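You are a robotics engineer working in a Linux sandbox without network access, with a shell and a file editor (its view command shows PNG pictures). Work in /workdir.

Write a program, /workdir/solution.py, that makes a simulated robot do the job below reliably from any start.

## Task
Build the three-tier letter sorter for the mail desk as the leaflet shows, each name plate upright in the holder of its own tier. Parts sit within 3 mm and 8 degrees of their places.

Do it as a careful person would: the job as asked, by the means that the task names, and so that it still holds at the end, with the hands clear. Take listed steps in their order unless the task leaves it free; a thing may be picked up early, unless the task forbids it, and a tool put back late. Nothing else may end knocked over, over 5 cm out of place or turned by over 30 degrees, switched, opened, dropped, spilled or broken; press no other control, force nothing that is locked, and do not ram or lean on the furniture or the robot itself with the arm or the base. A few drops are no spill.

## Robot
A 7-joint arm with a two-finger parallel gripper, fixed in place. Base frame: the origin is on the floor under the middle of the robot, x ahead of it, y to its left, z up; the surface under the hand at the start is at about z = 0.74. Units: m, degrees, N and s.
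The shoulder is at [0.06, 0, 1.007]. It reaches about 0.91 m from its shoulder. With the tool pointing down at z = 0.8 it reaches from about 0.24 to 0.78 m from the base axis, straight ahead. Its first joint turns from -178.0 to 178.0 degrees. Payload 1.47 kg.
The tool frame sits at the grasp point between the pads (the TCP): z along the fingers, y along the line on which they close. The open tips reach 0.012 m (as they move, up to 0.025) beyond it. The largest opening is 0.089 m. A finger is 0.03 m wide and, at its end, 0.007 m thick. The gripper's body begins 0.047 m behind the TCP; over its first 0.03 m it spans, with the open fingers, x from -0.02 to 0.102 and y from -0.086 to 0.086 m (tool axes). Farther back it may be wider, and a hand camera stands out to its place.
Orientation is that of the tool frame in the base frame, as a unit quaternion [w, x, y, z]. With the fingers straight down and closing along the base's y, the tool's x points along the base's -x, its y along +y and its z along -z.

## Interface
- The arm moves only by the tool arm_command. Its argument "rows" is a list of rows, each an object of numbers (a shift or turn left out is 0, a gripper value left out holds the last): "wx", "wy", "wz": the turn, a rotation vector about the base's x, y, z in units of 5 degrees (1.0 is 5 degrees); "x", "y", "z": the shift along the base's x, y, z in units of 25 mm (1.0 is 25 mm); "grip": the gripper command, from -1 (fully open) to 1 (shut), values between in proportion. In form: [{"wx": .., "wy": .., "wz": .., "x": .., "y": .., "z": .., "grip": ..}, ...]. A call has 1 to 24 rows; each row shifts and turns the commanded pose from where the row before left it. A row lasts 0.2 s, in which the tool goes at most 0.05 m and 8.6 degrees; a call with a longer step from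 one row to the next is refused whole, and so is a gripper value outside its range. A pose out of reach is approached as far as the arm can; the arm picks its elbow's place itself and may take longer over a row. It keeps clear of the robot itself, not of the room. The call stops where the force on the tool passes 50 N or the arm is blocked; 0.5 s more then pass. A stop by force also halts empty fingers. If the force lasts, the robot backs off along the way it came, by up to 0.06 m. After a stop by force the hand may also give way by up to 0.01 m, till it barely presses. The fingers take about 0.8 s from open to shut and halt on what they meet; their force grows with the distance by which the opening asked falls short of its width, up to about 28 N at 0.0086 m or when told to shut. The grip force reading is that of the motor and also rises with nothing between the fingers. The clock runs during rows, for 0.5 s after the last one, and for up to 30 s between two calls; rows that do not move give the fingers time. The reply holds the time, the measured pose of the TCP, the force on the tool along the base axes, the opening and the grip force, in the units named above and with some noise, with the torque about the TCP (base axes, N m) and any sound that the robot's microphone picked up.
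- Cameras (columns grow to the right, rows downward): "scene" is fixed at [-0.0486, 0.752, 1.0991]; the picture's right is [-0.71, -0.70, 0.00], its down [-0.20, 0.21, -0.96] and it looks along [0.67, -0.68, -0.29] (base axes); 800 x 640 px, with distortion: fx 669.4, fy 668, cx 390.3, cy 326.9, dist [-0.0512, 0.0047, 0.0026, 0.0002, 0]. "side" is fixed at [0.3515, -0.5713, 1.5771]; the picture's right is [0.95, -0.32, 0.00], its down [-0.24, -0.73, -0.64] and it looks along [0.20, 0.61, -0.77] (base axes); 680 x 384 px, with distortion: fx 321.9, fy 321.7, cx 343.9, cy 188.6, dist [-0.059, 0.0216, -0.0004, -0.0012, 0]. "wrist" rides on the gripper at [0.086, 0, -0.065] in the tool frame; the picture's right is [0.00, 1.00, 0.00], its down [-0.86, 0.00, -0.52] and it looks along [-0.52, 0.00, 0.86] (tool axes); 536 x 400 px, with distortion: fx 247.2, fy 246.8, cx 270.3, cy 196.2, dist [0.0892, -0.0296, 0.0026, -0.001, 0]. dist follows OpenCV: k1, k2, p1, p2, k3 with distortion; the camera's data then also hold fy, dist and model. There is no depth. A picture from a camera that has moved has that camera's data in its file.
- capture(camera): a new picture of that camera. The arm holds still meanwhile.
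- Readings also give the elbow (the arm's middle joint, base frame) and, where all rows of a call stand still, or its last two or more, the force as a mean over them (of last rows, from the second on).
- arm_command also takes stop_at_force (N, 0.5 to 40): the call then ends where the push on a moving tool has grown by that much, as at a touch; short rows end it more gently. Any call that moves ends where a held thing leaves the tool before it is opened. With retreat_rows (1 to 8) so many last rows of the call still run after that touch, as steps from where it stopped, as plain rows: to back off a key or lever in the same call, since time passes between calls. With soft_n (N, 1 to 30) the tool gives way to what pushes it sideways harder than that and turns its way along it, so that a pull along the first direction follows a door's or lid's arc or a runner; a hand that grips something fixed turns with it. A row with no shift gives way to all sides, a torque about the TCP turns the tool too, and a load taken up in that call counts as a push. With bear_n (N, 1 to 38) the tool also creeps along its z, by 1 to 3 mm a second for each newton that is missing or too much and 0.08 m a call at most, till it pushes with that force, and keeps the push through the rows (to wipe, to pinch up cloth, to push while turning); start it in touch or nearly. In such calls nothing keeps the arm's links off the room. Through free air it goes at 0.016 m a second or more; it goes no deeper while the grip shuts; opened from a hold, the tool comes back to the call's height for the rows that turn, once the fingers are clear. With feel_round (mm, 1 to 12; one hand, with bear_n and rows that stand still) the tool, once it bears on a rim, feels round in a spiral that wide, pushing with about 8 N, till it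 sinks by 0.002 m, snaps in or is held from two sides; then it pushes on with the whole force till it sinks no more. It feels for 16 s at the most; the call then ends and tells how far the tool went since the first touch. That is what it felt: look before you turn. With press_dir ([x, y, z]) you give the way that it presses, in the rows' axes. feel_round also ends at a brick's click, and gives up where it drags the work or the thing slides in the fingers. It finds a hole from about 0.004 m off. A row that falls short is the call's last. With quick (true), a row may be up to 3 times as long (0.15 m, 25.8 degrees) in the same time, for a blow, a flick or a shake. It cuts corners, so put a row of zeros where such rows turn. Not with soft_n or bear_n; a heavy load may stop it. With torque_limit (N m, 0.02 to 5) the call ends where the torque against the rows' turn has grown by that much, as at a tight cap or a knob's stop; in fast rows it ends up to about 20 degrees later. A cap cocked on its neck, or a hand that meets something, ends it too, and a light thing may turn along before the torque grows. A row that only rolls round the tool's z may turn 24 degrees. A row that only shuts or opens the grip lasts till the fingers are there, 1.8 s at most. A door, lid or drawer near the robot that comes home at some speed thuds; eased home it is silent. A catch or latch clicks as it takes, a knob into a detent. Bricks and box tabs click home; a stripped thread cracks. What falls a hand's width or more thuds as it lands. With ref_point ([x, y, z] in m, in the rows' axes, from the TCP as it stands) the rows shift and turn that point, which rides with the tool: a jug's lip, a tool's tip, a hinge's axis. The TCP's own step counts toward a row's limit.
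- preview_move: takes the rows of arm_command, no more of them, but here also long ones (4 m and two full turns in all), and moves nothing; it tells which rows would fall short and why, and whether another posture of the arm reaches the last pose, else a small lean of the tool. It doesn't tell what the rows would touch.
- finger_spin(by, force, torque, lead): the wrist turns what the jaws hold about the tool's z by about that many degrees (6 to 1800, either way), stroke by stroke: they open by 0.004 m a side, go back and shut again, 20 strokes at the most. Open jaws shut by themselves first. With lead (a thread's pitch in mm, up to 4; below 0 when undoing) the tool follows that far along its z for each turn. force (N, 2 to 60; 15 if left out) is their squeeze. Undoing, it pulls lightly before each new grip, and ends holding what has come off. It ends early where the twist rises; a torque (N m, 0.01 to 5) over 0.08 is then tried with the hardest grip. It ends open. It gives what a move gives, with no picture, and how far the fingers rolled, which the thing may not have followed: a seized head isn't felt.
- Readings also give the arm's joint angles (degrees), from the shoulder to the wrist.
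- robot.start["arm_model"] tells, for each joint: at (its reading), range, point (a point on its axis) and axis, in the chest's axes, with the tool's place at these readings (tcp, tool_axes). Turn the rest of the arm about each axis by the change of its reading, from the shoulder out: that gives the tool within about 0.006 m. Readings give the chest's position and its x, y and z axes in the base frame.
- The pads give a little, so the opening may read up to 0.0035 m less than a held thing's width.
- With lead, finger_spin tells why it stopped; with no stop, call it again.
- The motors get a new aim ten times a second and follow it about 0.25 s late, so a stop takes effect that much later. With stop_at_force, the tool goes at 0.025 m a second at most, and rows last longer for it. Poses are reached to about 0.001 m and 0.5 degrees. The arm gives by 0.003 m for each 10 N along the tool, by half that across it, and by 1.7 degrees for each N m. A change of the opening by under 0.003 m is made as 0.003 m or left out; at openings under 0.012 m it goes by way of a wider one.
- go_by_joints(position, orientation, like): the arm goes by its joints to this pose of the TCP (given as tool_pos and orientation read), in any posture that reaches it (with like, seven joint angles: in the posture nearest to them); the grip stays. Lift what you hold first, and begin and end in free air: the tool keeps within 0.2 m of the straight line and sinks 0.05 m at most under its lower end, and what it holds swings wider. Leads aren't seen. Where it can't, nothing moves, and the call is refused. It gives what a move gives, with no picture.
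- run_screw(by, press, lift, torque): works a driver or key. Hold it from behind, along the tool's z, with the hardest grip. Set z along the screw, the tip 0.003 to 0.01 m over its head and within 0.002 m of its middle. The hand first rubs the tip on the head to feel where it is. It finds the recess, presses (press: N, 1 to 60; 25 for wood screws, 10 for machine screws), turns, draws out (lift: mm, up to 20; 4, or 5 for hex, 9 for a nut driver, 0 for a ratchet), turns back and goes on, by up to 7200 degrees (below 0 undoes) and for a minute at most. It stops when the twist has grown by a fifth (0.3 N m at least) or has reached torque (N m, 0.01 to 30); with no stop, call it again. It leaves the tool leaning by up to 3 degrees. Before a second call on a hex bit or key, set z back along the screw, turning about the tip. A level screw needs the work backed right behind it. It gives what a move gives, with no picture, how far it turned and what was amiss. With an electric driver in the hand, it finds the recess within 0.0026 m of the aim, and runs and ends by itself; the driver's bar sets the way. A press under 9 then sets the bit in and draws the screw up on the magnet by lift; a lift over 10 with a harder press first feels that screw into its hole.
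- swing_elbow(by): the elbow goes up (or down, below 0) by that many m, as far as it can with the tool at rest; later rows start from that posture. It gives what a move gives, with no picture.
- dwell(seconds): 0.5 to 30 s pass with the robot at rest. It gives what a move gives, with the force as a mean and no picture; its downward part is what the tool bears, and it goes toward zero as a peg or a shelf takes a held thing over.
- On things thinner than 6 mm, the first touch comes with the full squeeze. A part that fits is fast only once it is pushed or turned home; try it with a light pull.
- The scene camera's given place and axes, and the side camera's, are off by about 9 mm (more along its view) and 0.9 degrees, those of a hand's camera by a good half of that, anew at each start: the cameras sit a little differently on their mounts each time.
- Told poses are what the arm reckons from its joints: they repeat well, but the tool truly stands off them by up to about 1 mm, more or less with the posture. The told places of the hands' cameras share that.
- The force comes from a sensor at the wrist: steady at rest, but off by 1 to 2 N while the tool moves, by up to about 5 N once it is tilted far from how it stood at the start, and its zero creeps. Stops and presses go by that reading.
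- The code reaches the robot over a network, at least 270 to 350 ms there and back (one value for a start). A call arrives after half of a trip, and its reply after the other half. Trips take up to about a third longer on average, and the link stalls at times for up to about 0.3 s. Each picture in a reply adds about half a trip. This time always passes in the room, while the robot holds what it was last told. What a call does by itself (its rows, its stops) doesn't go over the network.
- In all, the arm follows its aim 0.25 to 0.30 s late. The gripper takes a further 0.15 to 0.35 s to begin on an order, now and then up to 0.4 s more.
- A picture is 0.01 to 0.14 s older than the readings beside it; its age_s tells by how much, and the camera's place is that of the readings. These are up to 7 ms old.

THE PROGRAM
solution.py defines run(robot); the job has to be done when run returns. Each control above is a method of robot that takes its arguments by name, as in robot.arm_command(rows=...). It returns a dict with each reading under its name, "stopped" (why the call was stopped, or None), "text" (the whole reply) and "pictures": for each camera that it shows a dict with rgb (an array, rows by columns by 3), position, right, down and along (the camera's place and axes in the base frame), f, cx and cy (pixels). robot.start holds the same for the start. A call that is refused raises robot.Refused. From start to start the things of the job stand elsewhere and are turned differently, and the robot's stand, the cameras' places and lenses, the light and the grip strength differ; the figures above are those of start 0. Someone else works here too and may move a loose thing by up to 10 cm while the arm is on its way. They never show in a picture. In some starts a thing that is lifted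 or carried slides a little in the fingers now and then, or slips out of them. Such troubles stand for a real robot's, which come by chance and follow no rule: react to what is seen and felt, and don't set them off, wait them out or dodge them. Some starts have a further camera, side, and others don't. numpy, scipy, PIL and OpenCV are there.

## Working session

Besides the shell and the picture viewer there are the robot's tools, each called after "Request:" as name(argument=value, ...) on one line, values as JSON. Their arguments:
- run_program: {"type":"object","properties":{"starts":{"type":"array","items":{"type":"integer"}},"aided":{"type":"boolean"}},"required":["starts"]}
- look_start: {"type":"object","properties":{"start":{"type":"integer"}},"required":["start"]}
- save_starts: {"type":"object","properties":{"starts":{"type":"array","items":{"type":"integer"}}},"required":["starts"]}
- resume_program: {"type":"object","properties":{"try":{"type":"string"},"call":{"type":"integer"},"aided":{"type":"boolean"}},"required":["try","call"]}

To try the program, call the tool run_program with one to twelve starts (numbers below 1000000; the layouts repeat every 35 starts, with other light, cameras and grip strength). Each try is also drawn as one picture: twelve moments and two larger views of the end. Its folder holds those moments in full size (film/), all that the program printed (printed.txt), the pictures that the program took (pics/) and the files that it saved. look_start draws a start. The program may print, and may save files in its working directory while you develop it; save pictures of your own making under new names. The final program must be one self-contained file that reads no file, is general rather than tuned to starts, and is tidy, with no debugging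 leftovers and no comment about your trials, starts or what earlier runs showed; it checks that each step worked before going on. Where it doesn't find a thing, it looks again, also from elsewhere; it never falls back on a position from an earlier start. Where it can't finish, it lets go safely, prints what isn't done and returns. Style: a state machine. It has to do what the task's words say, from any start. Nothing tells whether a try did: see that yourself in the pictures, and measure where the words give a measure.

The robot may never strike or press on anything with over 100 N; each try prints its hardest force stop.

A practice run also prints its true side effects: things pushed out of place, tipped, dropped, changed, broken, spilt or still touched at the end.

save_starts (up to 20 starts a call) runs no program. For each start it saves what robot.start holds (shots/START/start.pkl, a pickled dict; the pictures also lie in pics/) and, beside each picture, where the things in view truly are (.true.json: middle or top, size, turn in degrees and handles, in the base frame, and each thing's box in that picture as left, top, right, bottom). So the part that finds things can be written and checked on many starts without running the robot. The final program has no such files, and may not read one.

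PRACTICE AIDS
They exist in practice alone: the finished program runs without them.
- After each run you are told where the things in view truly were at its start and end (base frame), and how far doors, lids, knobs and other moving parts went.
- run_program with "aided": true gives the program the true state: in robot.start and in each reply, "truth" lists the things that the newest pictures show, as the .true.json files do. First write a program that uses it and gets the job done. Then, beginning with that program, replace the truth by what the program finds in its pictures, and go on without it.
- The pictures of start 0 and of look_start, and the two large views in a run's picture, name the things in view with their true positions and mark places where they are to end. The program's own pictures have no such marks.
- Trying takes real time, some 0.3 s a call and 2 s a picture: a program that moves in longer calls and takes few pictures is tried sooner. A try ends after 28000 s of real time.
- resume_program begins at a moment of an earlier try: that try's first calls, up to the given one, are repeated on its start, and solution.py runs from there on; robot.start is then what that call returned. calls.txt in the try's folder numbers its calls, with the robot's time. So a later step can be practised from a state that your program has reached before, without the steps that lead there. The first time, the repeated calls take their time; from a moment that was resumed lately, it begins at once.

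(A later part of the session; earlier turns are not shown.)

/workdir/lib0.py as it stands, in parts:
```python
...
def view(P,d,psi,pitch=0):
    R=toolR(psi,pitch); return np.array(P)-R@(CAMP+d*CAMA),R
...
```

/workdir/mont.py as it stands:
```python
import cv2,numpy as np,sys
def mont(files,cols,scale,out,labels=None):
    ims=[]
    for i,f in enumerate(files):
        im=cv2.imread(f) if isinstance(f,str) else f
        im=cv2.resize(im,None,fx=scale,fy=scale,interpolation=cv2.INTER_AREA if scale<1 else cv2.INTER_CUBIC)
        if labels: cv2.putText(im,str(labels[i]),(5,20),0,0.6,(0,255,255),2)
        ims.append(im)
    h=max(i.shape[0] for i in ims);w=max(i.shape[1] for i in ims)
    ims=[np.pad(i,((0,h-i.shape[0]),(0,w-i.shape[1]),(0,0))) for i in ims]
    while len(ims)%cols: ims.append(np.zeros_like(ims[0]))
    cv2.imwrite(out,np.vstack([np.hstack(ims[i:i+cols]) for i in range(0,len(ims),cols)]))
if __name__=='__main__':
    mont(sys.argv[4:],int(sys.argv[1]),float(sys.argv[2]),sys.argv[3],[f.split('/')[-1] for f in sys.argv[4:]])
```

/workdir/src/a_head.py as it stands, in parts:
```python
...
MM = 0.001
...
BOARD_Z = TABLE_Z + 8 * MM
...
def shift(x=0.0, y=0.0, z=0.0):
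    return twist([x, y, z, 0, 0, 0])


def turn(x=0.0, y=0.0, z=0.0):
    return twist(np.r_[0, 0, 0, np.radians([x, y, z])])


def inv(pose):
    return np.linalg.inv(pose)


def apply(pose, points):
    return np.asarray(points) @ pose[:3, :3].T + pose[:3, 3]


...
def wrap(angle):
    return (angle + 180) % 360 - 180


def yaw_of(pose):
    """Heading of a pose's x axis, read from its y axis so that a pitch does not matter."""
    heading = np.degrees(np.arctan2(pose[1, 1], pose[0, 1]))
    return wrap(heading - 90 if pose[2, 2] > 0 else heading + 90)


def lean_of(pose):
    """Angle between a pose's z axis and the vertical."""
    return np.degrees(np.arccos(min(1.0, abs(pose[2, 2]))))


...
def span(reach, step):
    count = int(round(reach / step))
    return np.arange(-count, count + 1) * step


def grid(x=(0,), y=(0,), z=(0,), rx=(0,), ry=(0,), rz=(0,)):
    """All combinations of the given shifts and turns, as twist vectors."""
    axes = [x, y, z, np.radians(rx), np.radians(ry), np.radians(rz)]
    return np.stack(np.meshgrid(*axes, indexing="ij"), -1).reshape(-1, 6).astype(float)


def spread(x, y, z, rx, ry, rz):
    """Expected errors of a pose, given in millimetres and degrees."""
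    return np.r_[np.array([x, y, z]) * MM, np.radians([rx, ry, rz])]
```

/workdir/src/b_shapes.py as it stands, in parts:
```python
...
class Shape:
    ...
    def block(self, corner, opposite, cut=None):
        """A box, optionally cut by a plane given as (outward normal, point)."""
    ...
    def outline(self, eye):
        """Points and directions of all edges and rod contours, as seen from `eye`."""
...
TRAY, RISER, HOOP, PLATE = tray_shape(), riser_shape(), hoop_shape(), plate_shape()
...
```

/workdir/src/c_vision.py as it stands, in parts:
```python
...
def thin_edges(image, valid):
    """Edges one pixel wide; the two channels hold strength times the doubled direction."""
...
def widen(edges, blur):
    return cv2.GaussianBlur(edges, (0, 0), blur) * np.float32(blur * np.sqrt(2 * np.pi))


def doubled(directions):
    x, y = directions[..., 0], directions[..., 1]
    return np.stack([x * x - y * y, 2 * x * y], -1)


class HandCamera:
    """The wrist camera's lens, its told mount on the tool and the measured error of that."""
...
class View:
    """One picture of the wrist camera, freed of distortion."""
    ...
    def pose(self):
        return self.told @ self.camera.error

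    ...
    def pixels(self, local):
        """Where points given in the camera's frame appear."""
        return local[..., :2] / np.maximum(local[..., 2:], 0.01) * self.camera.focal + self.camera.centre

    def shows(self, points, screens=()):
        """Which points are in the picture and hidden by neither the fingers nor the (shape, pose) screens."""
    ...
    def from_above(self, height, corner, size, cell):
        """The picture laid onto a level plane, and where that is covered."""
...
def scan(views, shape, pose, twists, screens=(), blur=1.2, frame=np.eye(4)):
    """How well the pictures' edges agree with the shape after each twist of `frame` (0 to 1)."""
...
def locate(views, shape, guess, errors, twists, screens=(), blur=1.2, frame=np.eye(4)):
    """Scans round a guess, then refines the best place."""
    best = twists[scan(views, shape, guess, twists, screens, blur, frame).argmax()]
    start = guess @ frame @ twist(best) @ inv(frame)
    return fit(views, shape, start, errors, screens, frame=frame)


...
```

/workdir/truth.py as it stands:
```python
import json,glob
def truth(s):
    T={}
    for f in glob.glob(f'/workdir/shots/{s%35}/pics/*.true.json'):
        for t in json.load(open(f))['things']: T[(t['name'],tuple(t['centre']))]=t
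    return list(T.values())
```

Request:
run_program(starts=[0,4,11,13,19,28], aided=true)

```text
start 0: the program ran to its end; ended at 41 s after 16 calls; force stops 0; side effects: none; picture: runs/007_start0/film.png
truly, at the start (base frame, m): black letter tier middle [0.586, 0.065, 0.76], turned -92.0 degrees; blue letter tier middle [0.573, 0.315, 0.768], turned 91.0 degrees; tier riser middle [0.505, 0.488, 0.786], turned -90.0 degrees; tier riser middle [0.56, 0.488, 0.786], turned -90.0 degrees; tier riser middle [0.615, 0.488, 0.786], turned -90.0 degrees; tier riser middle [0.67, 0.488, 0.786], turned -90.0 degrees; carrying hoop middle [0.408, 0.31, 0.781], turned 0.0 degrees; red name plate middle [0.408, 0.478, 0.763], turned -90.0 degrees; yellow name plate middle [0.453, 0.478, 0.763], turned -90.0 degrees; white letter tier middle [0.577, -0.174, 0.768], turned -90.0 degrees; tier riser middle [0.505, -0.348, 0.786], turned -90.0 degrees; tier riser middle [0.56, -0.348, 0.786], turned -90.0 degrees; tier riser middle [0.615, -0.348, 0.786], turned -90.0 degrees; tier riser middle [0.67, -0.348, 0.786], turned -90.0 degrees; carrying hoop middle [0.408, -0.17, 0.781], turned 0.0 degrees; green name plate middle [0.425, -0.338, 0.763], turned -90.0 degrees
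truly, at the end (base frame, m): black letter tier middle [0.586, 0.065, 0.76], turned -92.0 degrees; blue letter tier middle [0.573, 0.315, 0.768], turned 91.0 degrees; tier riser middle [0.505, 0.488, 0.786], turned -90.0 degrees; tier riser middle [0.56, 0.488, 0.786], turned -90.0 degrees; tier riser middle [0.615, 0.488, 0.786], turned -90.0 degrees; tier riser middle [0.67, 0.488, 0.786], turned -90.0 degrees; carrying hoop middle [0.408, 0.31, 0.781], turned 0.0 degrees; red name plate middle [0.408, 0.478, 0.763], turned -90.0 degrees; yellow name plate middle [0.453, 0.478, 0.763], turned -90.0 degrees; white letter tier middle [0.577, -0.174, 0.768], turned -90.0 degrees; tier riser middle [0.505, -0.348, 0.786], turned -90.0 degrees; tier riser middle [0.56, -0.348, 0.786], turned -90.0 degrees; tier riser middle [0.615, -0.348, 0.786], turned -90.0 degrees; tier riser middle [0.67, -0.348, 0.786], turned -90.0 degrees; carrying hoop middle [0.408, -0.17, 0.781], turned 0.0 degrees; green name plate middle [0.425, -0.338, 0.763], turned -90.0 degrees
True 4.9 [38.7, 4.3, -4.7, 98.2, -2.7, 66.0, 14.8] [ 0.2  0.2 -0.3  0.7 -3.8 -2.7]
4.9 [38.7, 4.3, -4.7, 98.2, -2.7, 66.0, 14.8]
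True 9.2 [16.5, -9.1, -34.8, 111.5, -3.7, 64.0, -7.3] [ 0.7 -1.3  0.   2.7  3.5 -1.1]
True 13.5 [12.8, 13.7, -39.4, 105.2, -1.8, 58.1, 60.2] [-0.8 -0.5 -0.4 -0.8 -2.4 -2.9]
True 18.2 [-3.6, 11.9, -24.5, 104.7, 17.9, 60.0, -71.3] [ 0.9  0.  -0.8 -2.3 -2.2 -5.4]
True 22.6 [32.0, 24.7, 4.7, 85.8, 9.4, 63.9, -64.7] [ 0.7 -0.2 -0.3 -2.8 -1.  -1.9]
True 28.1 [53.9, 25.5, -19.5, 86.2, -2.5, 63.2, 60.4] [ 0.8  0.  -0.6  0.7  5.  -1.3]
True 33.6 [23.4, 27.8, 4.8, 99.8, -2.9, 52.5, -102.3] [ 1.2  1.  -0.  -0.8 -1.8 -2.4]
True 40.5 [49.2, 30.1, -25.4, 99.4, 15.2, 53.9, 66.0] [-2.5 -1.3 -0.6 -0.2  4.5 -5.1]

start 4: the program ran to its end; ended at 40 s after 17 calls; force stops 0; side effects: none; picture: runs/007_start4/film.png
truly, at the start (base frame, m): black letter tier middle [0.502, 0.004, 0.76], turned -90.0 degrees; blue letter tier middle [0.477, 0.264, 0.768], turned -90.0 degrees; tier riser middle [0.405, 0.438, 0.786], turned -90.0 degrees; tier riser middle [0.46, 0.438, 0.786], turned -90.0 degrees; tier riser middle [0.515, 0.438, 0.786], turned -90.0 degrees; tier riser middle [0.57, 0.438, 0.786], turned -90.0 degrees; carrying hoop middle [0.308, 0.26, 0.781], turned 0.0 degrees; red name plate middle [0.308, 0.428, 0.763], turned -90.0 degrees; yellow name plate middle [0.353, 0.428, 0.763], turned -90.0 degrees; white letter tier middle [0.463, -0.253, 0.768], turned 179.0 degrees; tier riser middle [0.415, -0.412, 0.786], turned -86.0 degrees; tier riser middle [0.47, -0.408, 0.786], turned -86.0 degrees; tier riser middle [0.524, -0.404, 0.786], turned -86.0 degrees; tier riser middle [0.579, -0.4, 0.786], turned -86.0 degrees; carrying hoop middle [0.305, -0.241, 0.781], turned 4.0 degrees; green name plate middle [0.334, -0.407, 0.763],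 turned -86.0 degrees
truly, at the end (base frame, m): black letter tier middle [0.502, 0.004, 0.76], turned -90.0 degrees; blue letter tier middle [0.477, 0.264, 0.768], turned -90.0 degrees; tier riser middle [0.405, 0.438, 0.786], turned -90.0 degrees; tier riser middle [0.46, 0.438, 0.786], turned -90.0 degrees; tier riser middle [0.515, 0.438, 0.786], turned -90.0 degrees; tier riser middle [0.57, 0.438, 0.786], turned -90.0 degrees; carrying hoop middle [0.308, 0.26, 0.781], turned 0.0 degrees; red name plate middle [0.308, 0.428, 0.763], turned -90.0 degrees; yellow name plate middle [0.353, 0.428, 0.763], turned -90.0 degrees; white letter tier middle [0.463, -0.253, 0.768], turned 179.0 degrees; tier riser middle [0.415, -0.412, 0.786], turned -86.0 degrees; tier riser middle [0.47, -0.408, 0.786], turned -86.0 degrees; tier riser middle [0.524, -0.404, 0.786], turned -86.0 degrees; tier riser middle [0.579, -0.4, 0.786], turned -86.0 degrees; carrying hoop middle [0.305, -0.241, 0.781], turned 4.0 degrees; green name plate middle [0.334, -0.407, 0.763], turned -86.0 degrees
True 5.5 [90.2, 8.3, -60.3, 98.1, 5.5, 66.2, 9.2] [ 0.8  1.2  0.3  0.4 -4.  -0.4]
6.8 [90.2, 8.3, -60.3, 98.1, 5.5, 66.1, 9.2]
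True 10.9 [65.2, -32.8, -68.5, 110.0, -33.3, 72.3, 14.2] [-0.4 -1.  -0.1  2.8  5.7 -0.9]
True 14.9 [57.3, -9.2, -91.7, 117.3, -23.5, 58.9, 75.9] [-0.4 -0.1 -0.4  2.6  3.5  1.1]
True 19.7 [59.7, -49.7, -80.4, 115.6, -44.2, 69.4, -26.9] [ 0.1 -1.6 -0.  -3.2  5.9  0.6]
True 23.9 [140.8, -33.0, -90.3, 113.0, -27.4, 60.7, -38.6] [ 2.7 -1.2 -0.2 -4.4  5.   2.3]
True 28.4 [154.2, -11.5, -109.5, 112.7, -25.4, 60.7, 77.1] [-0.3 -0.4 -0.2 -4.   3.2  4.3]
True 33.8 [133.2, -44.5, -97.3, 123.2, -51.3, 61.8, -68.9] [ 1.8  0.3  0.1 -4.1 10.6  2.3]
True 39.7 [153.0, -16.4, -124.1, 126.2, -19.6, 46.1, 89.6] [-2.6  0.3  0.4 -2.3  9.7  4.2]

start 11: the program ran to its end; ended at 42 s after 18 calls; force stops 0; side effects: none; picture: runs/007_start11/film.png
truly, at the start (base frame, m): black letter tier middle [0.497, 0.161, 0.76], turned -82.0 degrees; blue letter tier middle [0.527, 0.414, 0.768], turned -90.0 degrees; tier riser middle [0.455, 0.588, 0.786], turned -90.0 degrees; tier riser middle [0.51, 0.588, 0.786], turned -90.0 degrees; tier riser middle [0.565, 0.588, 0.786], turned -90.0 degrees; tier riser middle [0.62, 0.588, 0.786], turned -90.0 degrees; carrying hoop middle [0.358, 0.41, 0.781], turned 0.0 degrees; red name plate middle [0.358, 0.578, 0.763], turned -90.0 degrees; yellow name plate middle [0.403, 0.578, 0.763], turned -90.0 degrees; white letter tier middle [0.521, -0.086, 0.768], turned -90.0 degrees; tier riser middle [0.451, -0.26, 0.786], turned -90.0 degrees; tier riser middle [0.506, -0.26, 0.786], turned -90.0 degrees; tier riser middle [0.561, -0.26, 0.786], turned -90.0 degrees; tier riser middle [0.616, -0.259, 0.786], turned -90.0 degrees; carrying hoop middle [0.352, -0.083, 0.781], turned 0.0 degrees; green name plate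 middle [0.371, -0.251, 0.763], turned -90.0 degrees
truly, at the end (base frame, m): black letter tier middle [0.497, 0.161, 0.76], turned -82.0 degrees; blue letter tier middle [0.527, 0.414, 0.768], turned -90.0 degrees; tier riser middle [0.455, 0.588, 0.786], turned -90.0 degrees; tier riser middle [0.51, 0.588, 0.786], turned -90.0 degrees; tier riser middle [0.565, 0.588, 0.786], turned -90.0 degrees; tier riser middle [0.62, 0.588, 0.786], turned -90.0 degrees; carrying hoop middle [0.358, 0.41, 0.781], turned 0.0 degrees; red name plate middle [0.358, 0.578, 0.763], turned -90.0 degrees; yellow name plate middle [0.403, 0.578, 0.763], turned -90.0 degrees; white letter tier middle [0.521, -0.086, 0.768], turned -90.0 degrees; tier riser middle [0.451, -0.26, 0.786], turned -90.0 degrees; tier riser middle [0.506, -0.26, 0.786], turned -90.0 degrees; tier riser middle [0.561, -0.26, 0.786], turned -90.0 degrees; tier riser middle [0.616, -0.259, 0.786], turned -90.0 degrees; carrying hoop middle [0.352, -0.083, 0.781], turned 0.0 degrees; green name plate middle [0.371, -0.251, 0.763], turned -90.0 degrees
True 6.8 [-73.7, -19.2, 96.8, 98.1, 19.5, 68.2, -0.2] [-0.8 -0.1  0.2  3.9  0.8 -2.3]
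8.1 [-76.0, -14.6, 101.9, 98.4, 14.0, 66.9, 3.6]
True 12.5 [-60.4, -9.7, 36.3, 111.8, 9.3, 64.2, -17.1] [-0.3 -1.4  0.1 -5.1  6.4 -1.8]
True 16.7 [-70.8, -7.5, 52.9, 123.4, -5.4, 55.5, 62.4] [-0.2  0.  -0.1 -7.  -0.7 -2.2]
True 21.4 [-49.6, -5.6, 30.2, 123.6, 15.8, 56.4, -70.2] [ 1.2 -0.9  0.1 -4.9 -2.9 -1.7]
True 25.7 [13.4, 41.1, 49.5, 74.3, -21.7, 69.4, -47.7] [ 1.4 -0.2  1.1 -3.6  3.3 -4.1]
True 30.3 [33.7, 34.3, 21.4, 72.8, -24.0, 71.1, 71.6] [-0.5 -1.5 -0.4 -2.  -1.5 -0.3]
True 35.9 [0.8, 40.7, 47.8, 94.0, -33.7, 60.5, -83.2] [ 0.6  1.7  0.5 -0.7 -1.9 -7.2]
True 41.7 [24.2, 32.0, 16.5, 94.5, -10.5, 55.3, 82.8] [-1.2 -1.3  0.4 -3.2 -3.1  1.6]

start 13: the program ran to its end; ended at 42 s after 18 calls; force stops 0; side effects: none; picture: runs/007_start13/film.png
truly, at the start (base frame, m): black letter tier middle [0.351, 0.177, 0.76], turned 93.0 degrees; blue letter tier middle [0.427, 0.414, 0.768], turned -90.0 degrees; tier riser middle [0.355, 0.588, 0.786], turned -90.0 degrees; tier riser middle [0.41, 0.588, 0.786], turned -90.0 degrees; tier riser middle [0.465, 0.588, 0.786], turned -90.0 degrees; tier riser middle [0.52, 0.588, 0.786], turned -90.0 degrees; carrying hoop middle [0.258, 0.41, 0.781], turned 0.0 degrees; red name plate middle [0.258, 0.578, 0.763], turned -90.0 degrees; yellow name plate middle [0.303, 0.578, 0.763], turned -90.0 degrees; white letter tier middle [0.405, -0.074, 0.768], turned 2.0 degrees; tier riser middle [0.355, -0.248, 0.786], turned -90.0 degrees; tier riser middle [0.41, -0.248, 0.786], turned -90.0 degrees; tier riser middle [0.465, -0.248, 0.786], turned -90.0 degrees; tier riser middle [0.52, -0.248, 0.786], turned -90.0 degrees; carrying hoop middle [0.258, -0.07, 0.781], turned 0.0 degrees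; green name plate middle [0.275, -0.238, 0.763], turned -90.0 degrees
truly, at the end (base frame, m): black letter tier middle [0.351, 0.177, 0.76], turned 93.0 degrees; blue letter tier middle [0.427, 0.414, 0.768], turned -90.0 degrees; tier riser middle [0.355, 0.588, 0.786], turned -90.0 degrees; tier riser middle [0.41, 0.588, 0.786], turned -90.0 degrees; tier riser middle [0.465, 0.588, 0.786], turned -90.0 degrees; tier riser middle [0.52, 0.588, 0.786], turned -90.0 degrees; carrying hoop middle [0.258, 0.41, 0.781], turned 0.0 degrees; red name plate middle [0.258, 0.578, 0.763], turned -90.0 degrees; yellow name plate middle [0.303, 0.578, 0.763], turned -90.0 degrees; white letter tier middle [0.405, -0.074, 0.768], turned 2.0 degrees; tier riser middle [0.355, -0.248, 0.786], turned -90.0 degrees; tier riser middle [0.41, -0.248, 0.786], turned -90.0 degrees; tier riser middle [0.465, -0.248, 0.786], turned -90.0 degrees; tier riser middle [0.52, -0.248, 0.786], turned -90.0 degrees; carrying hoop middle [0.258, -0.07, 0.781], turned 0.0 degrees; green name plate middle [0.275, -0.238, 0.763], turned -90.0 degrees
True 6.7 [-1.8, 5.5, 38.0, 98.1, -7.4, 66.3, 17.8] [ 0.6  0.3  0.3 -3.4 -2.6 -5.1]
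7.9 [-1.8, 5.4, 38.0, 98.2, -7.3, 66.2, 17.8]
True 11.4 [-28.5, -7.5, 6.5, 111.5, 4.1, 64.1, -13.4] [ 0.1  0.8 -0.6  6.4  3.1  1.3]
True 14.8 [-40.8, -29.6, 19.1, 144.9, -1.0, 56.7, 58.7] [ 0.1  0.9 -0.7  3.8  1.2  3.7]
True 19.4 [-4.9, -29.2, -17.1, 144.8, 2.6, 56.9, -60.1] [-1.9  0.  -1.2 -0.7  4.7  1.9]
True 24.4 [36.8, 18.7, 18.5, 95.6, 5.2, 60.6, -62.3] [-1.  -0.9 -0.4 -2.4  0.1 -1.1]
True 29.1 [53.6, 17.8, 1.8, 95.6, -12.9, 61.0, 67.1] [ 0.7  1.2 -1.   5.3  7.   0.6]
True 34.6 [29.8, 17.7, 15.9, 115.6, -6.0, 47.7, -99.6] [-0.8 -1.4 -0.8  4.1  7.2 -4. ]
True 41.3 [50.0, 17.3, -5.9, 115.4, 2.4, 47.4, 74.0] [ 0.3  0.  -1.3  0.  -0.  -4. ]

start 19: the program ran to its end; ended at 40 s after 18 calls; force stops 0; side effects: none; picture: runs/007_start19/film.png
truly, at the start (base frame, m): black letter tier middle [0.443, -0.028, 0.76], turned -82.0 degrees; blue letter tier middle [0.527, 0.214, 0.768], turned -90.0 degrees; tier riser middle [0.455, 0.388, 0.786], turned -90.0 degrees; tier riser middle [0.51, 0.388, 0.786], turned -90.0 degrees; tier riser middle [0.565, 0.388, 0.786], turned -90.0 degrees; tier riser middle [0.62, 0.388, 0.786], turned -90.0 degrees; carrying hoop middle [0.358, 0.21, 0.781], turned 0.0 degrees; red name plate middle [0.358, 0.378, 0.763], turned -90.0 degrees; yellow name plate middle [0.403, 0.378, 0.763], turned -90.0 degrees; white letter tier middle [0.527, -0.274, 0.768], turned -90.0 degrees; tier riser middle [0.455, -0.448, 0.786], turned -90.0 degrees; tier riser middle [0.51, -0.448, 0.786], turned -90.0 degrees; tier riser middle [0.565, -0.448, 0.786], turned -90.0 degrees; tier riser middle [0.62, -0.448, 0.786], turned -90.0 degrees; carrying hoop middle [0.358, -0.27, 0.781], turned 0.0 degrees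; green name plate middle [0.375, -0.438, 0.763], turned -90.0 degrees
truly, at the end (base frame, m): black letter tier middle [0.443, -0.028, 0.76], turned -82.0 degrees; blue letter tier middle [0.527, 0.214, 0.768], turned -90.0 degrees; tier riser middle [0.455, 0.388, 0.786], turned -90.0 degrees; tier riser middle [0.51, 0.388, 0.786], turned -90.0 degrees; tier riser middle [0.565, 0.388, 0.786], turned -90.0 degrees; tier riser middle [0.62, 0.388, 0.786], turned -90.0 degrees; carrying hoop middle [0.358, 0.21, 0.781], turned 0.0 degrees; red name plate middle [0.358, 0.378, 0.763], turned -90.0 degrees; yellow name plate middle [0.403, 0.378, 0.763], turned -90.0 degrees; white letter tier middle [0.527, -0.274, 0.768], turned -90.0 degrees; tier riser middle [0.455, -0.448, 0.786], turned -90.0 degrees; tier riser middle [0.51, -0.448, 0.786], turned -90.0 degrees; tier riser middle [0.565, -0.448, 0.786], turned -90.0 degrees; tier riser middle [0.62, -0.448, 0.786], turned -90.0 degrees; carrying hoop middle [0.358, -0.27, 0.781], turned 0.0 degrees; green name plate middle [0.375, -0.438, 0.763], turned -90.0 degrees
True 6.7 [-3.4, 5.7, 39.9, 98.0, -7.7, 66.4, 18.5] [ 0.6 -0.9 -0.6 -4.1 -2.7  1.2]
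7.8 [-3.5, 5.6, 39.9, 98.1, -7.7, 66.3, 18.5]
True 11.3 [-29.9, -7.3, 7.9, 111.3, 4.3, 64.4, -13.5] [-0.   0.6  0.2  6.3 -0.8 -0.7]
True 15.0 [-35.9, 12.4, 0.5, 103.1, -12.0, 58.9, 66.7] [ 0.1 -0.   0.2  6.2 -2.6  0.1]
True 19.6 [-52.4, 13.0, 16.2, 102.8, 7.9, 58.8, -64.4] [ 0.2  0.1  0.   0.3 -0.7 -6.1]
True 23.6 [-18.0, 10.0, 50.6, 110.6, 3.4, 57.0, -61.0] [ 0.1  1.5 -0.7  5.   1.8  0.5]
True 28.2 [-5.5, 7.8, 39.4, 111.1, -18.2, 58.0, 71.3] [ 1.1  1.   0.8  6.2 -0.   1. ]
True 33.6 [-28.8, 21.3, 51.1, 119.9, -22.0, 48.9, -89.6] [-0.3 -0.7  0.7  7.2  0.8 -6.2]
True 39.4 [-1.3, 14.8, 20.8, 120.6, -6.9, 45.6, 79.2] [ 1.4 -0.2  0.9  2.6 -3.6  2.8]

start 28: the program ran to its end; ended at 17 s after 17 calls; force stops 0; side effects: none; picture: runs/007_start28/film.png
truly, at the start (base frame, m): black letter tier middle [0.418, 0.022, 0.76], turned -91.0 degrees; blue letter tier middle [0.427, 0.264, 0.768], turned -90.0 degrees; tier riser middle [0.355, 0.438, 0.786], turned -90.0 degrees; tier riser middle [0.41, 0.438, 0.786], turned -90.0 degrees; tier riser middle [0.465, 0.438, 0.786], turned -90.0 degrees; tier riser middle [0.52, 0.438, 0.786], turned -90.0 degrees; carrying hoop middle [0.258, 0.26, 0.781], turned 0.0 degrees; red name plate middle [0.258, 0.428, 0.763], turned -90.0 degrees; yellow name plate middle [0.303, 0.428, 0.763], turned -90.0 degrees; white letter tier middle [0.424, -0.236, 0.768], turned -95.0 degrees; tier riser middle [0.338, -0.403, 0.786], turned -95.0 degrees; tier riser middle [0.392, -0.408, 0.786], turned -95.0 degrees; tier riser middle [0.447, -0.412, 0.786], turned -95.0 degrees; tier riser middle [0.502, -0.417, 0.786], turned -95.0 degrees; carrying hoop middle [0.257, -0.217, 0.781], turned -5.0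 degrees; green name plate middle [0.259, -0.386, 0.763], turned -95.0 degrees
truly, at the end (base frame, m): black letter tier middle [0.418, 0.022, 0.76], turned -91.0 degrees; blue letter tier middle [0.427, 0.264, 0.768], turned -90.0 degrees; tier riser middle [0.355, 0.438, 0.786], turned -90.0 degrees; tier riser middle [0.41, 0.438, 0.786], turned -90.0 degrees; tier riser middle [0.465, 0.438, 0.786], turned -90.0 degrees; tier riser middle [0.52, 0.438, 0.786], turned -90.0 degrees; carrying hoop middle [0.258, 0.26, 0.781], turned 0.0 degrees; red name plate middle [0.258, 0.428, 0.763], turned -90.0 degrees; yellow name plate middle [0.303, 0.428, 0.763], turned -90.0 degrees; white letter tier middle [0.424, -0.236, 0.768], turned -95.0 degrees; tier riser middle [0.338, -0.403, 0.786], turned -95.0 degrees; tier riser middle [0.392, -0.408, 0.786], turned -95.0 degrees; tier riser middle [0.447, -0.412, 0.786], turned -95.0 degrees; tier riser middle [0.502, -0.417, 0.786], turned -95.0 degrees; carrying hoop middle [0.257, -0.217, 0.781], turned -5.0 degrees; green name plate middle [0.259, -0.386, 0.763], turned -95.0 degrees
False 3.3 [153.3, -93.6, -34.4, 98.9, -87.1, 153.6, -175.5] [-0.  0.  0. -0.  0.  0.]
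4.5 [153.3, -93.6, -34.4, 98.9, -87.1, 153.6, -175.5]
False 6.1 [153.3, -93.6, -34.4, 98.9, -87.1, 153.6, -175.5] [-0.  0.  0. -0.  0.  0.]
False 8.5 [154.7, -94.6, -32.9, 99.0, -88.4, 155.4, -175.3] [ 0.  0. -0. -0.  0.  0.]
False 10.1 [154.7, -94.6, -32.8, 99.0, -88.4, 155.4, -175.3] [-0. -0.  0. -0.  0.  0.]
False 11.7 [154.7, -94.6, -32.8, 99.0, -88.4, 155.4, -175.3] [-0. -0.  0. -0.  0.  0.]
False 13.3 [154.7, -94.6, -32.8, 99.0, -88.4, 155.4, -175.3] [-0. -0.  0. -0.  0.  0.]
False 14.9 [154.6, -94.8, -32.9, 99.2, -88.4, 155.3, -175.3] [ 0.  0.  0. -0. -0. -0.]
False 16.5 [154.6, -94.8, -32.9, 99.2, -88.4, 155.3, -175.3] [-0.  0.  0. -0.  0.  0.]
```

```bash
cd /workdir; ls runs; python3 -c "
import pickle,glob
for d in sorted(glob.glob('runs/007*')):
    L=pickle.load(open(d+'/log.pkl','rb'));print(d,[(n[:3],round(t,1)) for n,k,r,t in L][:14],L[-1][3])
"
```

```text
002_start1
004_start14
005_start3
006_start3
007_start0
007_start11
007_start13
007_start19
007_start28
007_start4
runs/007_start0 [('sta', 0), ('arm', 5.1), ('cap', 8.1), ('arm', 13.3), ('cap', 15.2), ('arm', 19.2), ('cap', 21.9), ('arm', 26.5), ('cap', 28.2), ('arm', 33.4), ('cap', 35.1), ('arm', 40.2), ('cap', 43.1), ('arm', 47.9)] 59.79324007034302
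runs/007_start11 [('sta', 0), ('arm', 5.1), ('arm', 8.0), ('swi', 9.6), ('cap', 11.5), ('arm', 15.3), ('cap', 18.9), ('arm', 24.7), ('cap', 27.1), ('arm', 33.7), ('cap', 37.3), ('arm', 42.8), ('cap', 44.7), ('arm', 49.3)] 74.46796226501465
runs/007_start13 [('sta', 0), ('arm', 5.4), ('arm', 8.3), ('swi', 9.6), ('cap', 11.3), ('arm', 15.2), ('cap', 20.7), ('arm', 25.1), ('cap', 27.5), ('arm', 33.1), ('cap', 37.0), ('arm', 43.5), ('cap', 45.7), ('arm', 53.4)] 75.76630210876465
runs/007_start19 [('sta', 0), ('arm', 5.1), ('arm', 7.6), ('swi', 8.9), ('cap', 10.8), ('arm', 13.6), ('cap', 16.7), ('arm', 21.2), ('cap', 23.1), ('arm', 29.0), ('cap', 33.0), ('arm', 37.6), ('cap', 39.5), ('arm', 44.4)] 66.4846076965332
runs/007_start28 [('sta', 0), ('arm', 3.5), ('swi', 4.5), ('cap', 6.3), ('arm', 7.7), ('cap', 10.1), ('arm', 12.2), ('cap', 14.0), ('arm', 15.3), ('cap', 17.4), ('arm', 20.4), ('cap', 23.9), ('arm', 25.7), ('cap', 27.9)] 35.46781849861145
runs/007_start4 [('sta', 0), ('arm', 5.9), ('swi', 9.5), ('cap', 11.4), ('arm', 15.1), ('cap', 17.9), ('arm', 22.2), ('cap', 23.9), ('arm', 28.6), ('cap', 31.3), ('arm', 35.3), ('cap', 36.8), ('arm', 41.0), ('cap', 43.8)] 59.74837255477905
```

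```bash
cd /workdir/src; cat > d_find.py <<'E'
# ---------------------------------------------------------------- finding things

FLAT = spread(6, 6, 6, 0.3, 0.3, 4)
FLOOR_POINTS = grid(x=span(0.09, 0.015), y=span(0.06, 0.015), z=(4 * MM,))[:, :3]


def peaks(scores, radius, count):
    """Indices of the highest local maxima of a two-dimensional array."""
    tops = np.argwhere((scores == cv2.dilate(scores, np.ones((2 * radius + 1,) * 2))) & (scores > 0))
    return tops[np.argsort(-scores[tuple(tops.T)])[:count]]


def match_from_above(view, points, tangents, height, centre, reach, cell, yaws, count):
    """Level poses at which an outline in the plane `height` agrees best with the picture."""
    half = int(np.linalg.norm(points[:, :2], axis=1).max() / cell) + 2
    size = 2 * (int(reach / cell) + half) + 1
    corner = np.asarray(centre[:2]) - cell * (size // 2)
    edges = widen(thin_edges(*view.from_above(height, corner, (size, size), cell)), 1.2)
    scores = []
    for yaw in yaws:
        template = np.zeros((2 * half + 1, 2 * half + 1, 2), np.float32)
        columns, rows = np.round(apply(turn(z=yaw), points)[:, :2] / cell).astype(int).T + half
        np.add.at(template, (rows, columns), -doubled(apply(turn(z=yaw), tangents)))
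        scores.append(cv2.matchTemplate(edges, template, cv2.TM_CCORR))
    scores = np.array(scores)
    return [shift(*(corner + cell * (np.array([column, row]) + half)), height)
            @ turn(z=yaws[scores[:, row, column].argmax()]) for row, column in peaks(scores.max(0), 3, count)]


def tray_colour(view, pose):
    points = apply(pose, FLOOR_POINTS)
    points = points[view.shows(points, [(TRAY, pose)])]
    if len(points) < 15:
        return None
    colours = view.colours(points)
    red, green, blue = np.median(colours, axis=0) + 1
    brightness = (red + green + blue) / 3
    if blue > 1.5 * red and blue > 1.2 * green:
        return "blue"
    if green > 1.12 * (red + blue) / 2 or red > 1.45 * blue:
        return None
    return "white" if brightness > 0.62 * np.percentile(view.image[::4, ::4].mean(2), 97) else "black"


def find_trays(view, centre, reach, floor=BOARD_Z):
    """The best fit for each colour of tray whose middle lies within `reach` of `centre`."""
    rim = TRAY.points[:, 2] > 38 * MM
    found, seen = {}, []
    for guess in match_from_above(view, TRAY.points[rim], TRAY.tangents[rim], floor + 38 * MM,
                                  centre, reach, 2.5 * MM, np.arange(0, 360, 3.0), 24):
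        colour = tray_colour(view, guess @ shift(z=-0.04))
        if colour is None or seen.count(colour) >= 4:
            continue
        seen.append(colour)
        for flip in (0, 180):
            result = locate([view], TRAY, guess @ shift(z=-0.04) @ turn(z=flip), FLAT,
                            grid(span(0.006, 0.002), span(0.006, 0.002), span(0.012, 0.004), rz=span(2, 2)))
            if result.count > 150 and (colour not in found or result.support > found[colour].support):
                found[colour] = result
    return found


def find_posts(views, shape, height, centre, reach, screens, count):
    """Places of an upright, round shape, as (score, pose), the best first."""
    tile, cell = 21, 2.5 * MM
    middles = span(reach, tile * cell)
    offsets = (np.arange(tile) - tile // 2) * cell
    scores = np.block([[scan(views, shape, shift(centre[0] + x, centre[1] + y, height), grid(offsets, offsets),
                             screens).reshape(tile, tile) for y in middles] for x in middles])
    origin = np.asarray(centre[:2]) + middles[0] + offsets[0]
    return [(scores[i, j], shift(*(origin + cell * np.array([i, j])), height))
            for i, j in peaks(scores.astype(np.float32), 6, count)]


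def tint(colours, name):
    """How clearly (0 to 1) colours are those of the red, yellow or green plate."""
    red, green, blue = np.moveaxis(np.log(np.maximum(colours, 0) + 12), -1, 0)
    margins = {"red": (red - green - 0.4, 0.45 - abs(green - blue)),
               "yellow": (green - blue - 0.55, 0.45 - abs(red - green - 0.25)),
               "green": (green - red - 0.08, green - blue - 0.35)}[name]
    return np.clip(np.minimum(*margins) / 0.15, 0, 1)


E
cd ..; cat > dev.py <<'E'
import pickle,glob,sys,time,numpy as np,cv2
exec(''.join(open(f).read() for f in sorted(glob.glob('/workdir/src/*.py'))))
from mont import mont
from truth import truth
np.set_printoptions(precision=2,suppress=True,linewidth=170)
def load(d):
    L=pickle.load(open(d+'/log.pkl','rb'));cam=HandCamera(L[0][2]);V=[];w=L[0][2]['grip_width']
    for i,(n,k,r,t) in enumerate(L):
        w=r.get('grip_width',w)
        if n=='capture' and 'wrist' in r['pictures']: v=View(cam,r['pictures']['wrist'],w);v.call=i;V.append(v)
    return L,cam,V
def draw(v,items,s=2,crop=None):
    im=cv2.resize(np.clip(v.image[...,::-1],0,255).astype(np.uint8),None,fx=s,fy=s,interpolation=cv2.INTER_CUBIC)
    for it in items:
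        P,_=v.outline(it[0],it[1],it[2] if len(it)>2 else ())
        for p in v.pixels(apply(inv(v.pose)@it[1],P)): cv2.circle(im,tuple(np.int32((p*s+(s-1)/2)*16)),8+3*s,(0,0,255),-1,cv2.LINE_AA,4)
    return im if crop is None else im[crop[1]*s:crop[3]*s,crop[0]*s:crop[2]*s]
def pp(T): return f"{T[:3,3]*1e3} yaw {yaw_of(T):.2f} lean {lean_of(T):.2f}"
def true_tray(t): return shift(*t['centre'][:2],t['foot_top_z'][0])@turn(z=t['yaw']+90)@shift(x=0.0052)
E
cat > t1.py <<'E'
from dev import *
for s in (0,4,11,13,19):
    L,cam,V=load(f'runs/007_start{s}');T={t['name'].split()[0]:true_tray(t) for t in truth(s) if 'letter' in t['name']}
    sight={};poses={}
    for i,v in enumerate(V[:2]):
        t0=time.time();F=find_trays(v,(0.5,v.pose[1,3]),0.3)
        print(s,i,round(time.time()-t0,1),[(c,round(f.support,2),f.count,(f.pose-T[c])[:3,3].round(3).tolist(),round(wrap(yaw_of(f.pose)-yaw_of(T[c])))) for c,f in F.items()])
E
python3 t1.py | sed 's/np.float64//g'; python3 -c "
from dev import *
L,cam,V=load('runs/007_start13');L,cam,W=load('runs/007_start19')
mont([draw(v,[],1) for v in V+W[:4]],4,0.8,'v/a.png')"
```

```text
0 0 1.8 [('blue', (0.74), 443, [-0.007, -0.001, -0.004], -1), ('black', (0.76), 435, [-0.008, -0.002, -0.003], 0), ('white', (0.37), 341, [-0.007, 0.65, -0.003], 0)]
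0 1 1.5 [('white', (0.89), 439, [-0.007, 0.002, -0.004], 0), ('black', (0.73), 436, [-0.006, 0.002, -0.005], 0)]
4 0 1.7 [('blue', (0.79), 445, [0.004, 0.004, -0.001], 0), ('black', (0.52), 339, [-0.0, 0.018, 0.014], 0), ('white', (0.36), 439, [0.07, 0.729, -0.008], -180)]
4 1 1.5 [('white', (0.89), 444, [0.006, 0.002, -0.001], 0), ('black', (0.73), 435, [0.006, 0.002, -0.002], 0)]
11 0 1.4 [('black', (0.73), 401, [0.007, 0.003, 0.006], -1), ('white', (0.8), 433, [0.014, 0.503, 0.008], 0)]
11 1 1.3 [('white', (0.83), 443, [0.009, -0.0, 0.007], 0), ('black', (0.39), 449, [-0.246, -0.253, 0.006], 82)]
13 0 1.5 [('blue', (0.82), 427, [-0.008, -0.002, -0.003], 0), ('black', (0.78), 461, [-0.008, -0.002, -0.003], 0), ('white', (0.45), 346, [0.287, 0.274, -0.015], -4)]
13 1 1.2 [('white', (0.9), 435, [-0.007, 0.001, -0.003], 0), ('black', (0.44), 338, [0.043, -0.072, 0.005], 90)]
19 0 1.7 [('blue', (0.82), 447, [0.002, 0.002, 0.004], 0), ('white', (0.32), 446, [-0.13, 0.569, -0.009], -90), ('black', (0.38), 346, [0.003, 0.075, 0.018], -7)]
19 1 1.3 [('white', (0.9), 441, [0.003, 0.001, 0.004], 0), ('black', (0.74), 400, [0.0, 0.001, 0.003], 0)]
```

View /workdir/v/a.png

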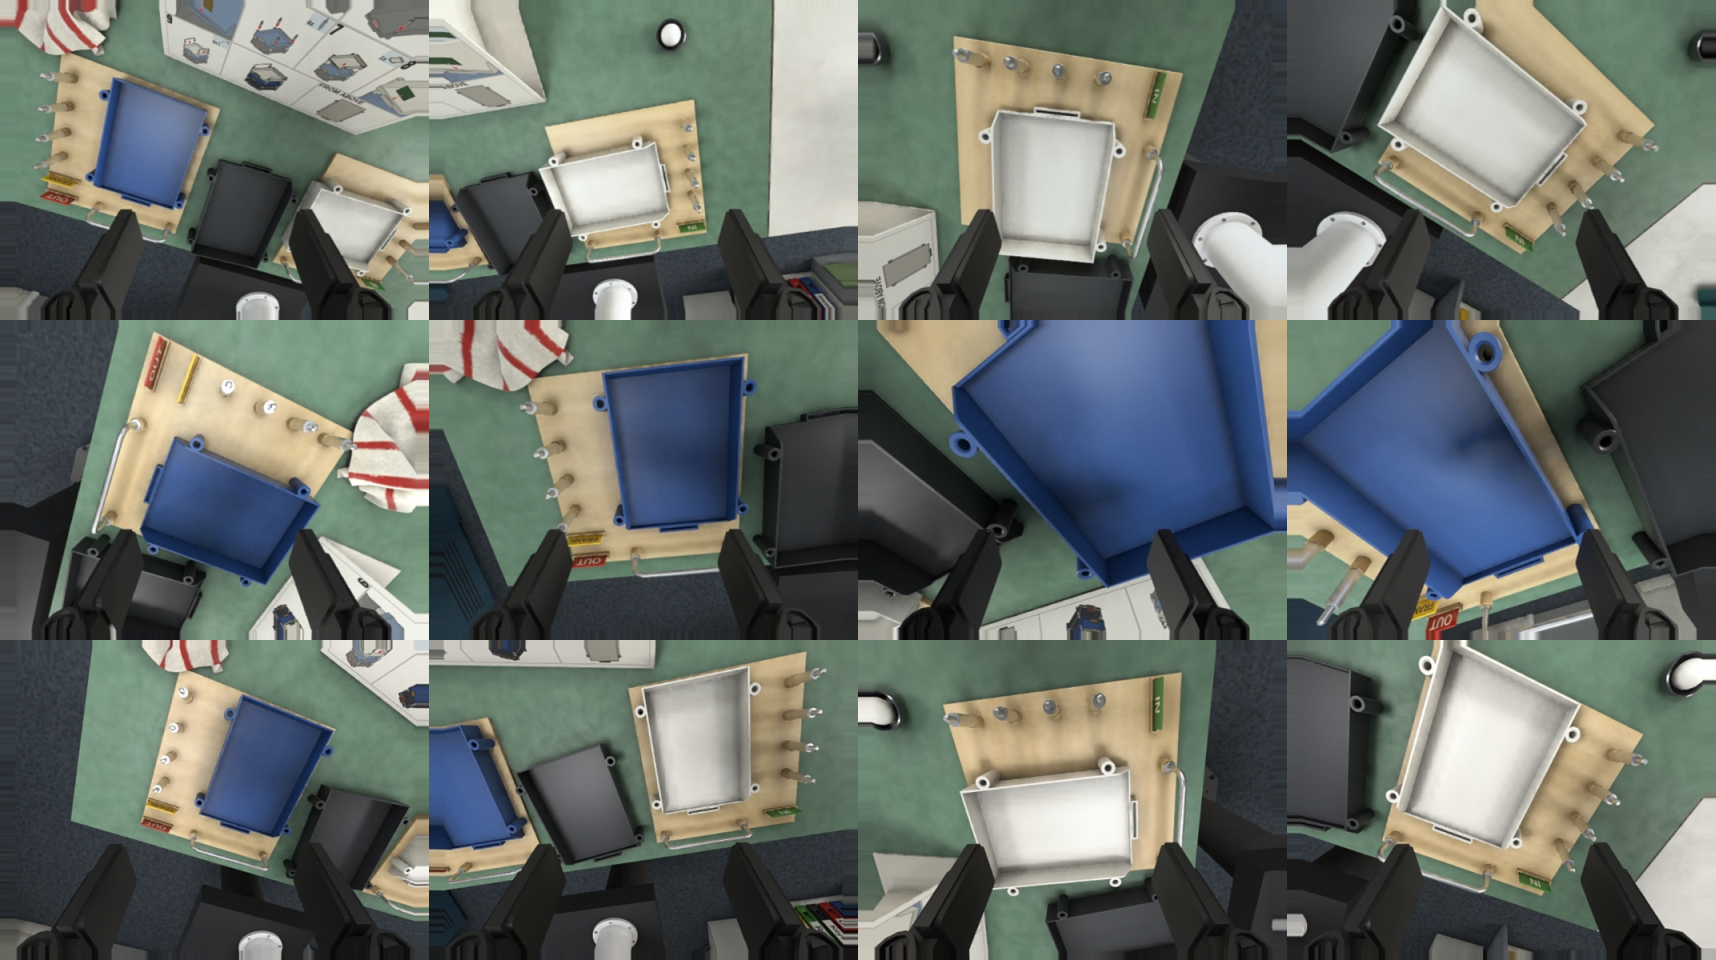

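```bash
cd /workdir; python3 -c "
from dev import *
L,cam,V=load('runs/007_start11');L,cam,W=load('runs/007_start0')
mont([draw(v,[],1) for v in [V[0],V[1],V[4],V[5],W[0],W[2],W[4],W[5]]],4,0.8,'v/a.png')"
```

```text
(no output)
```

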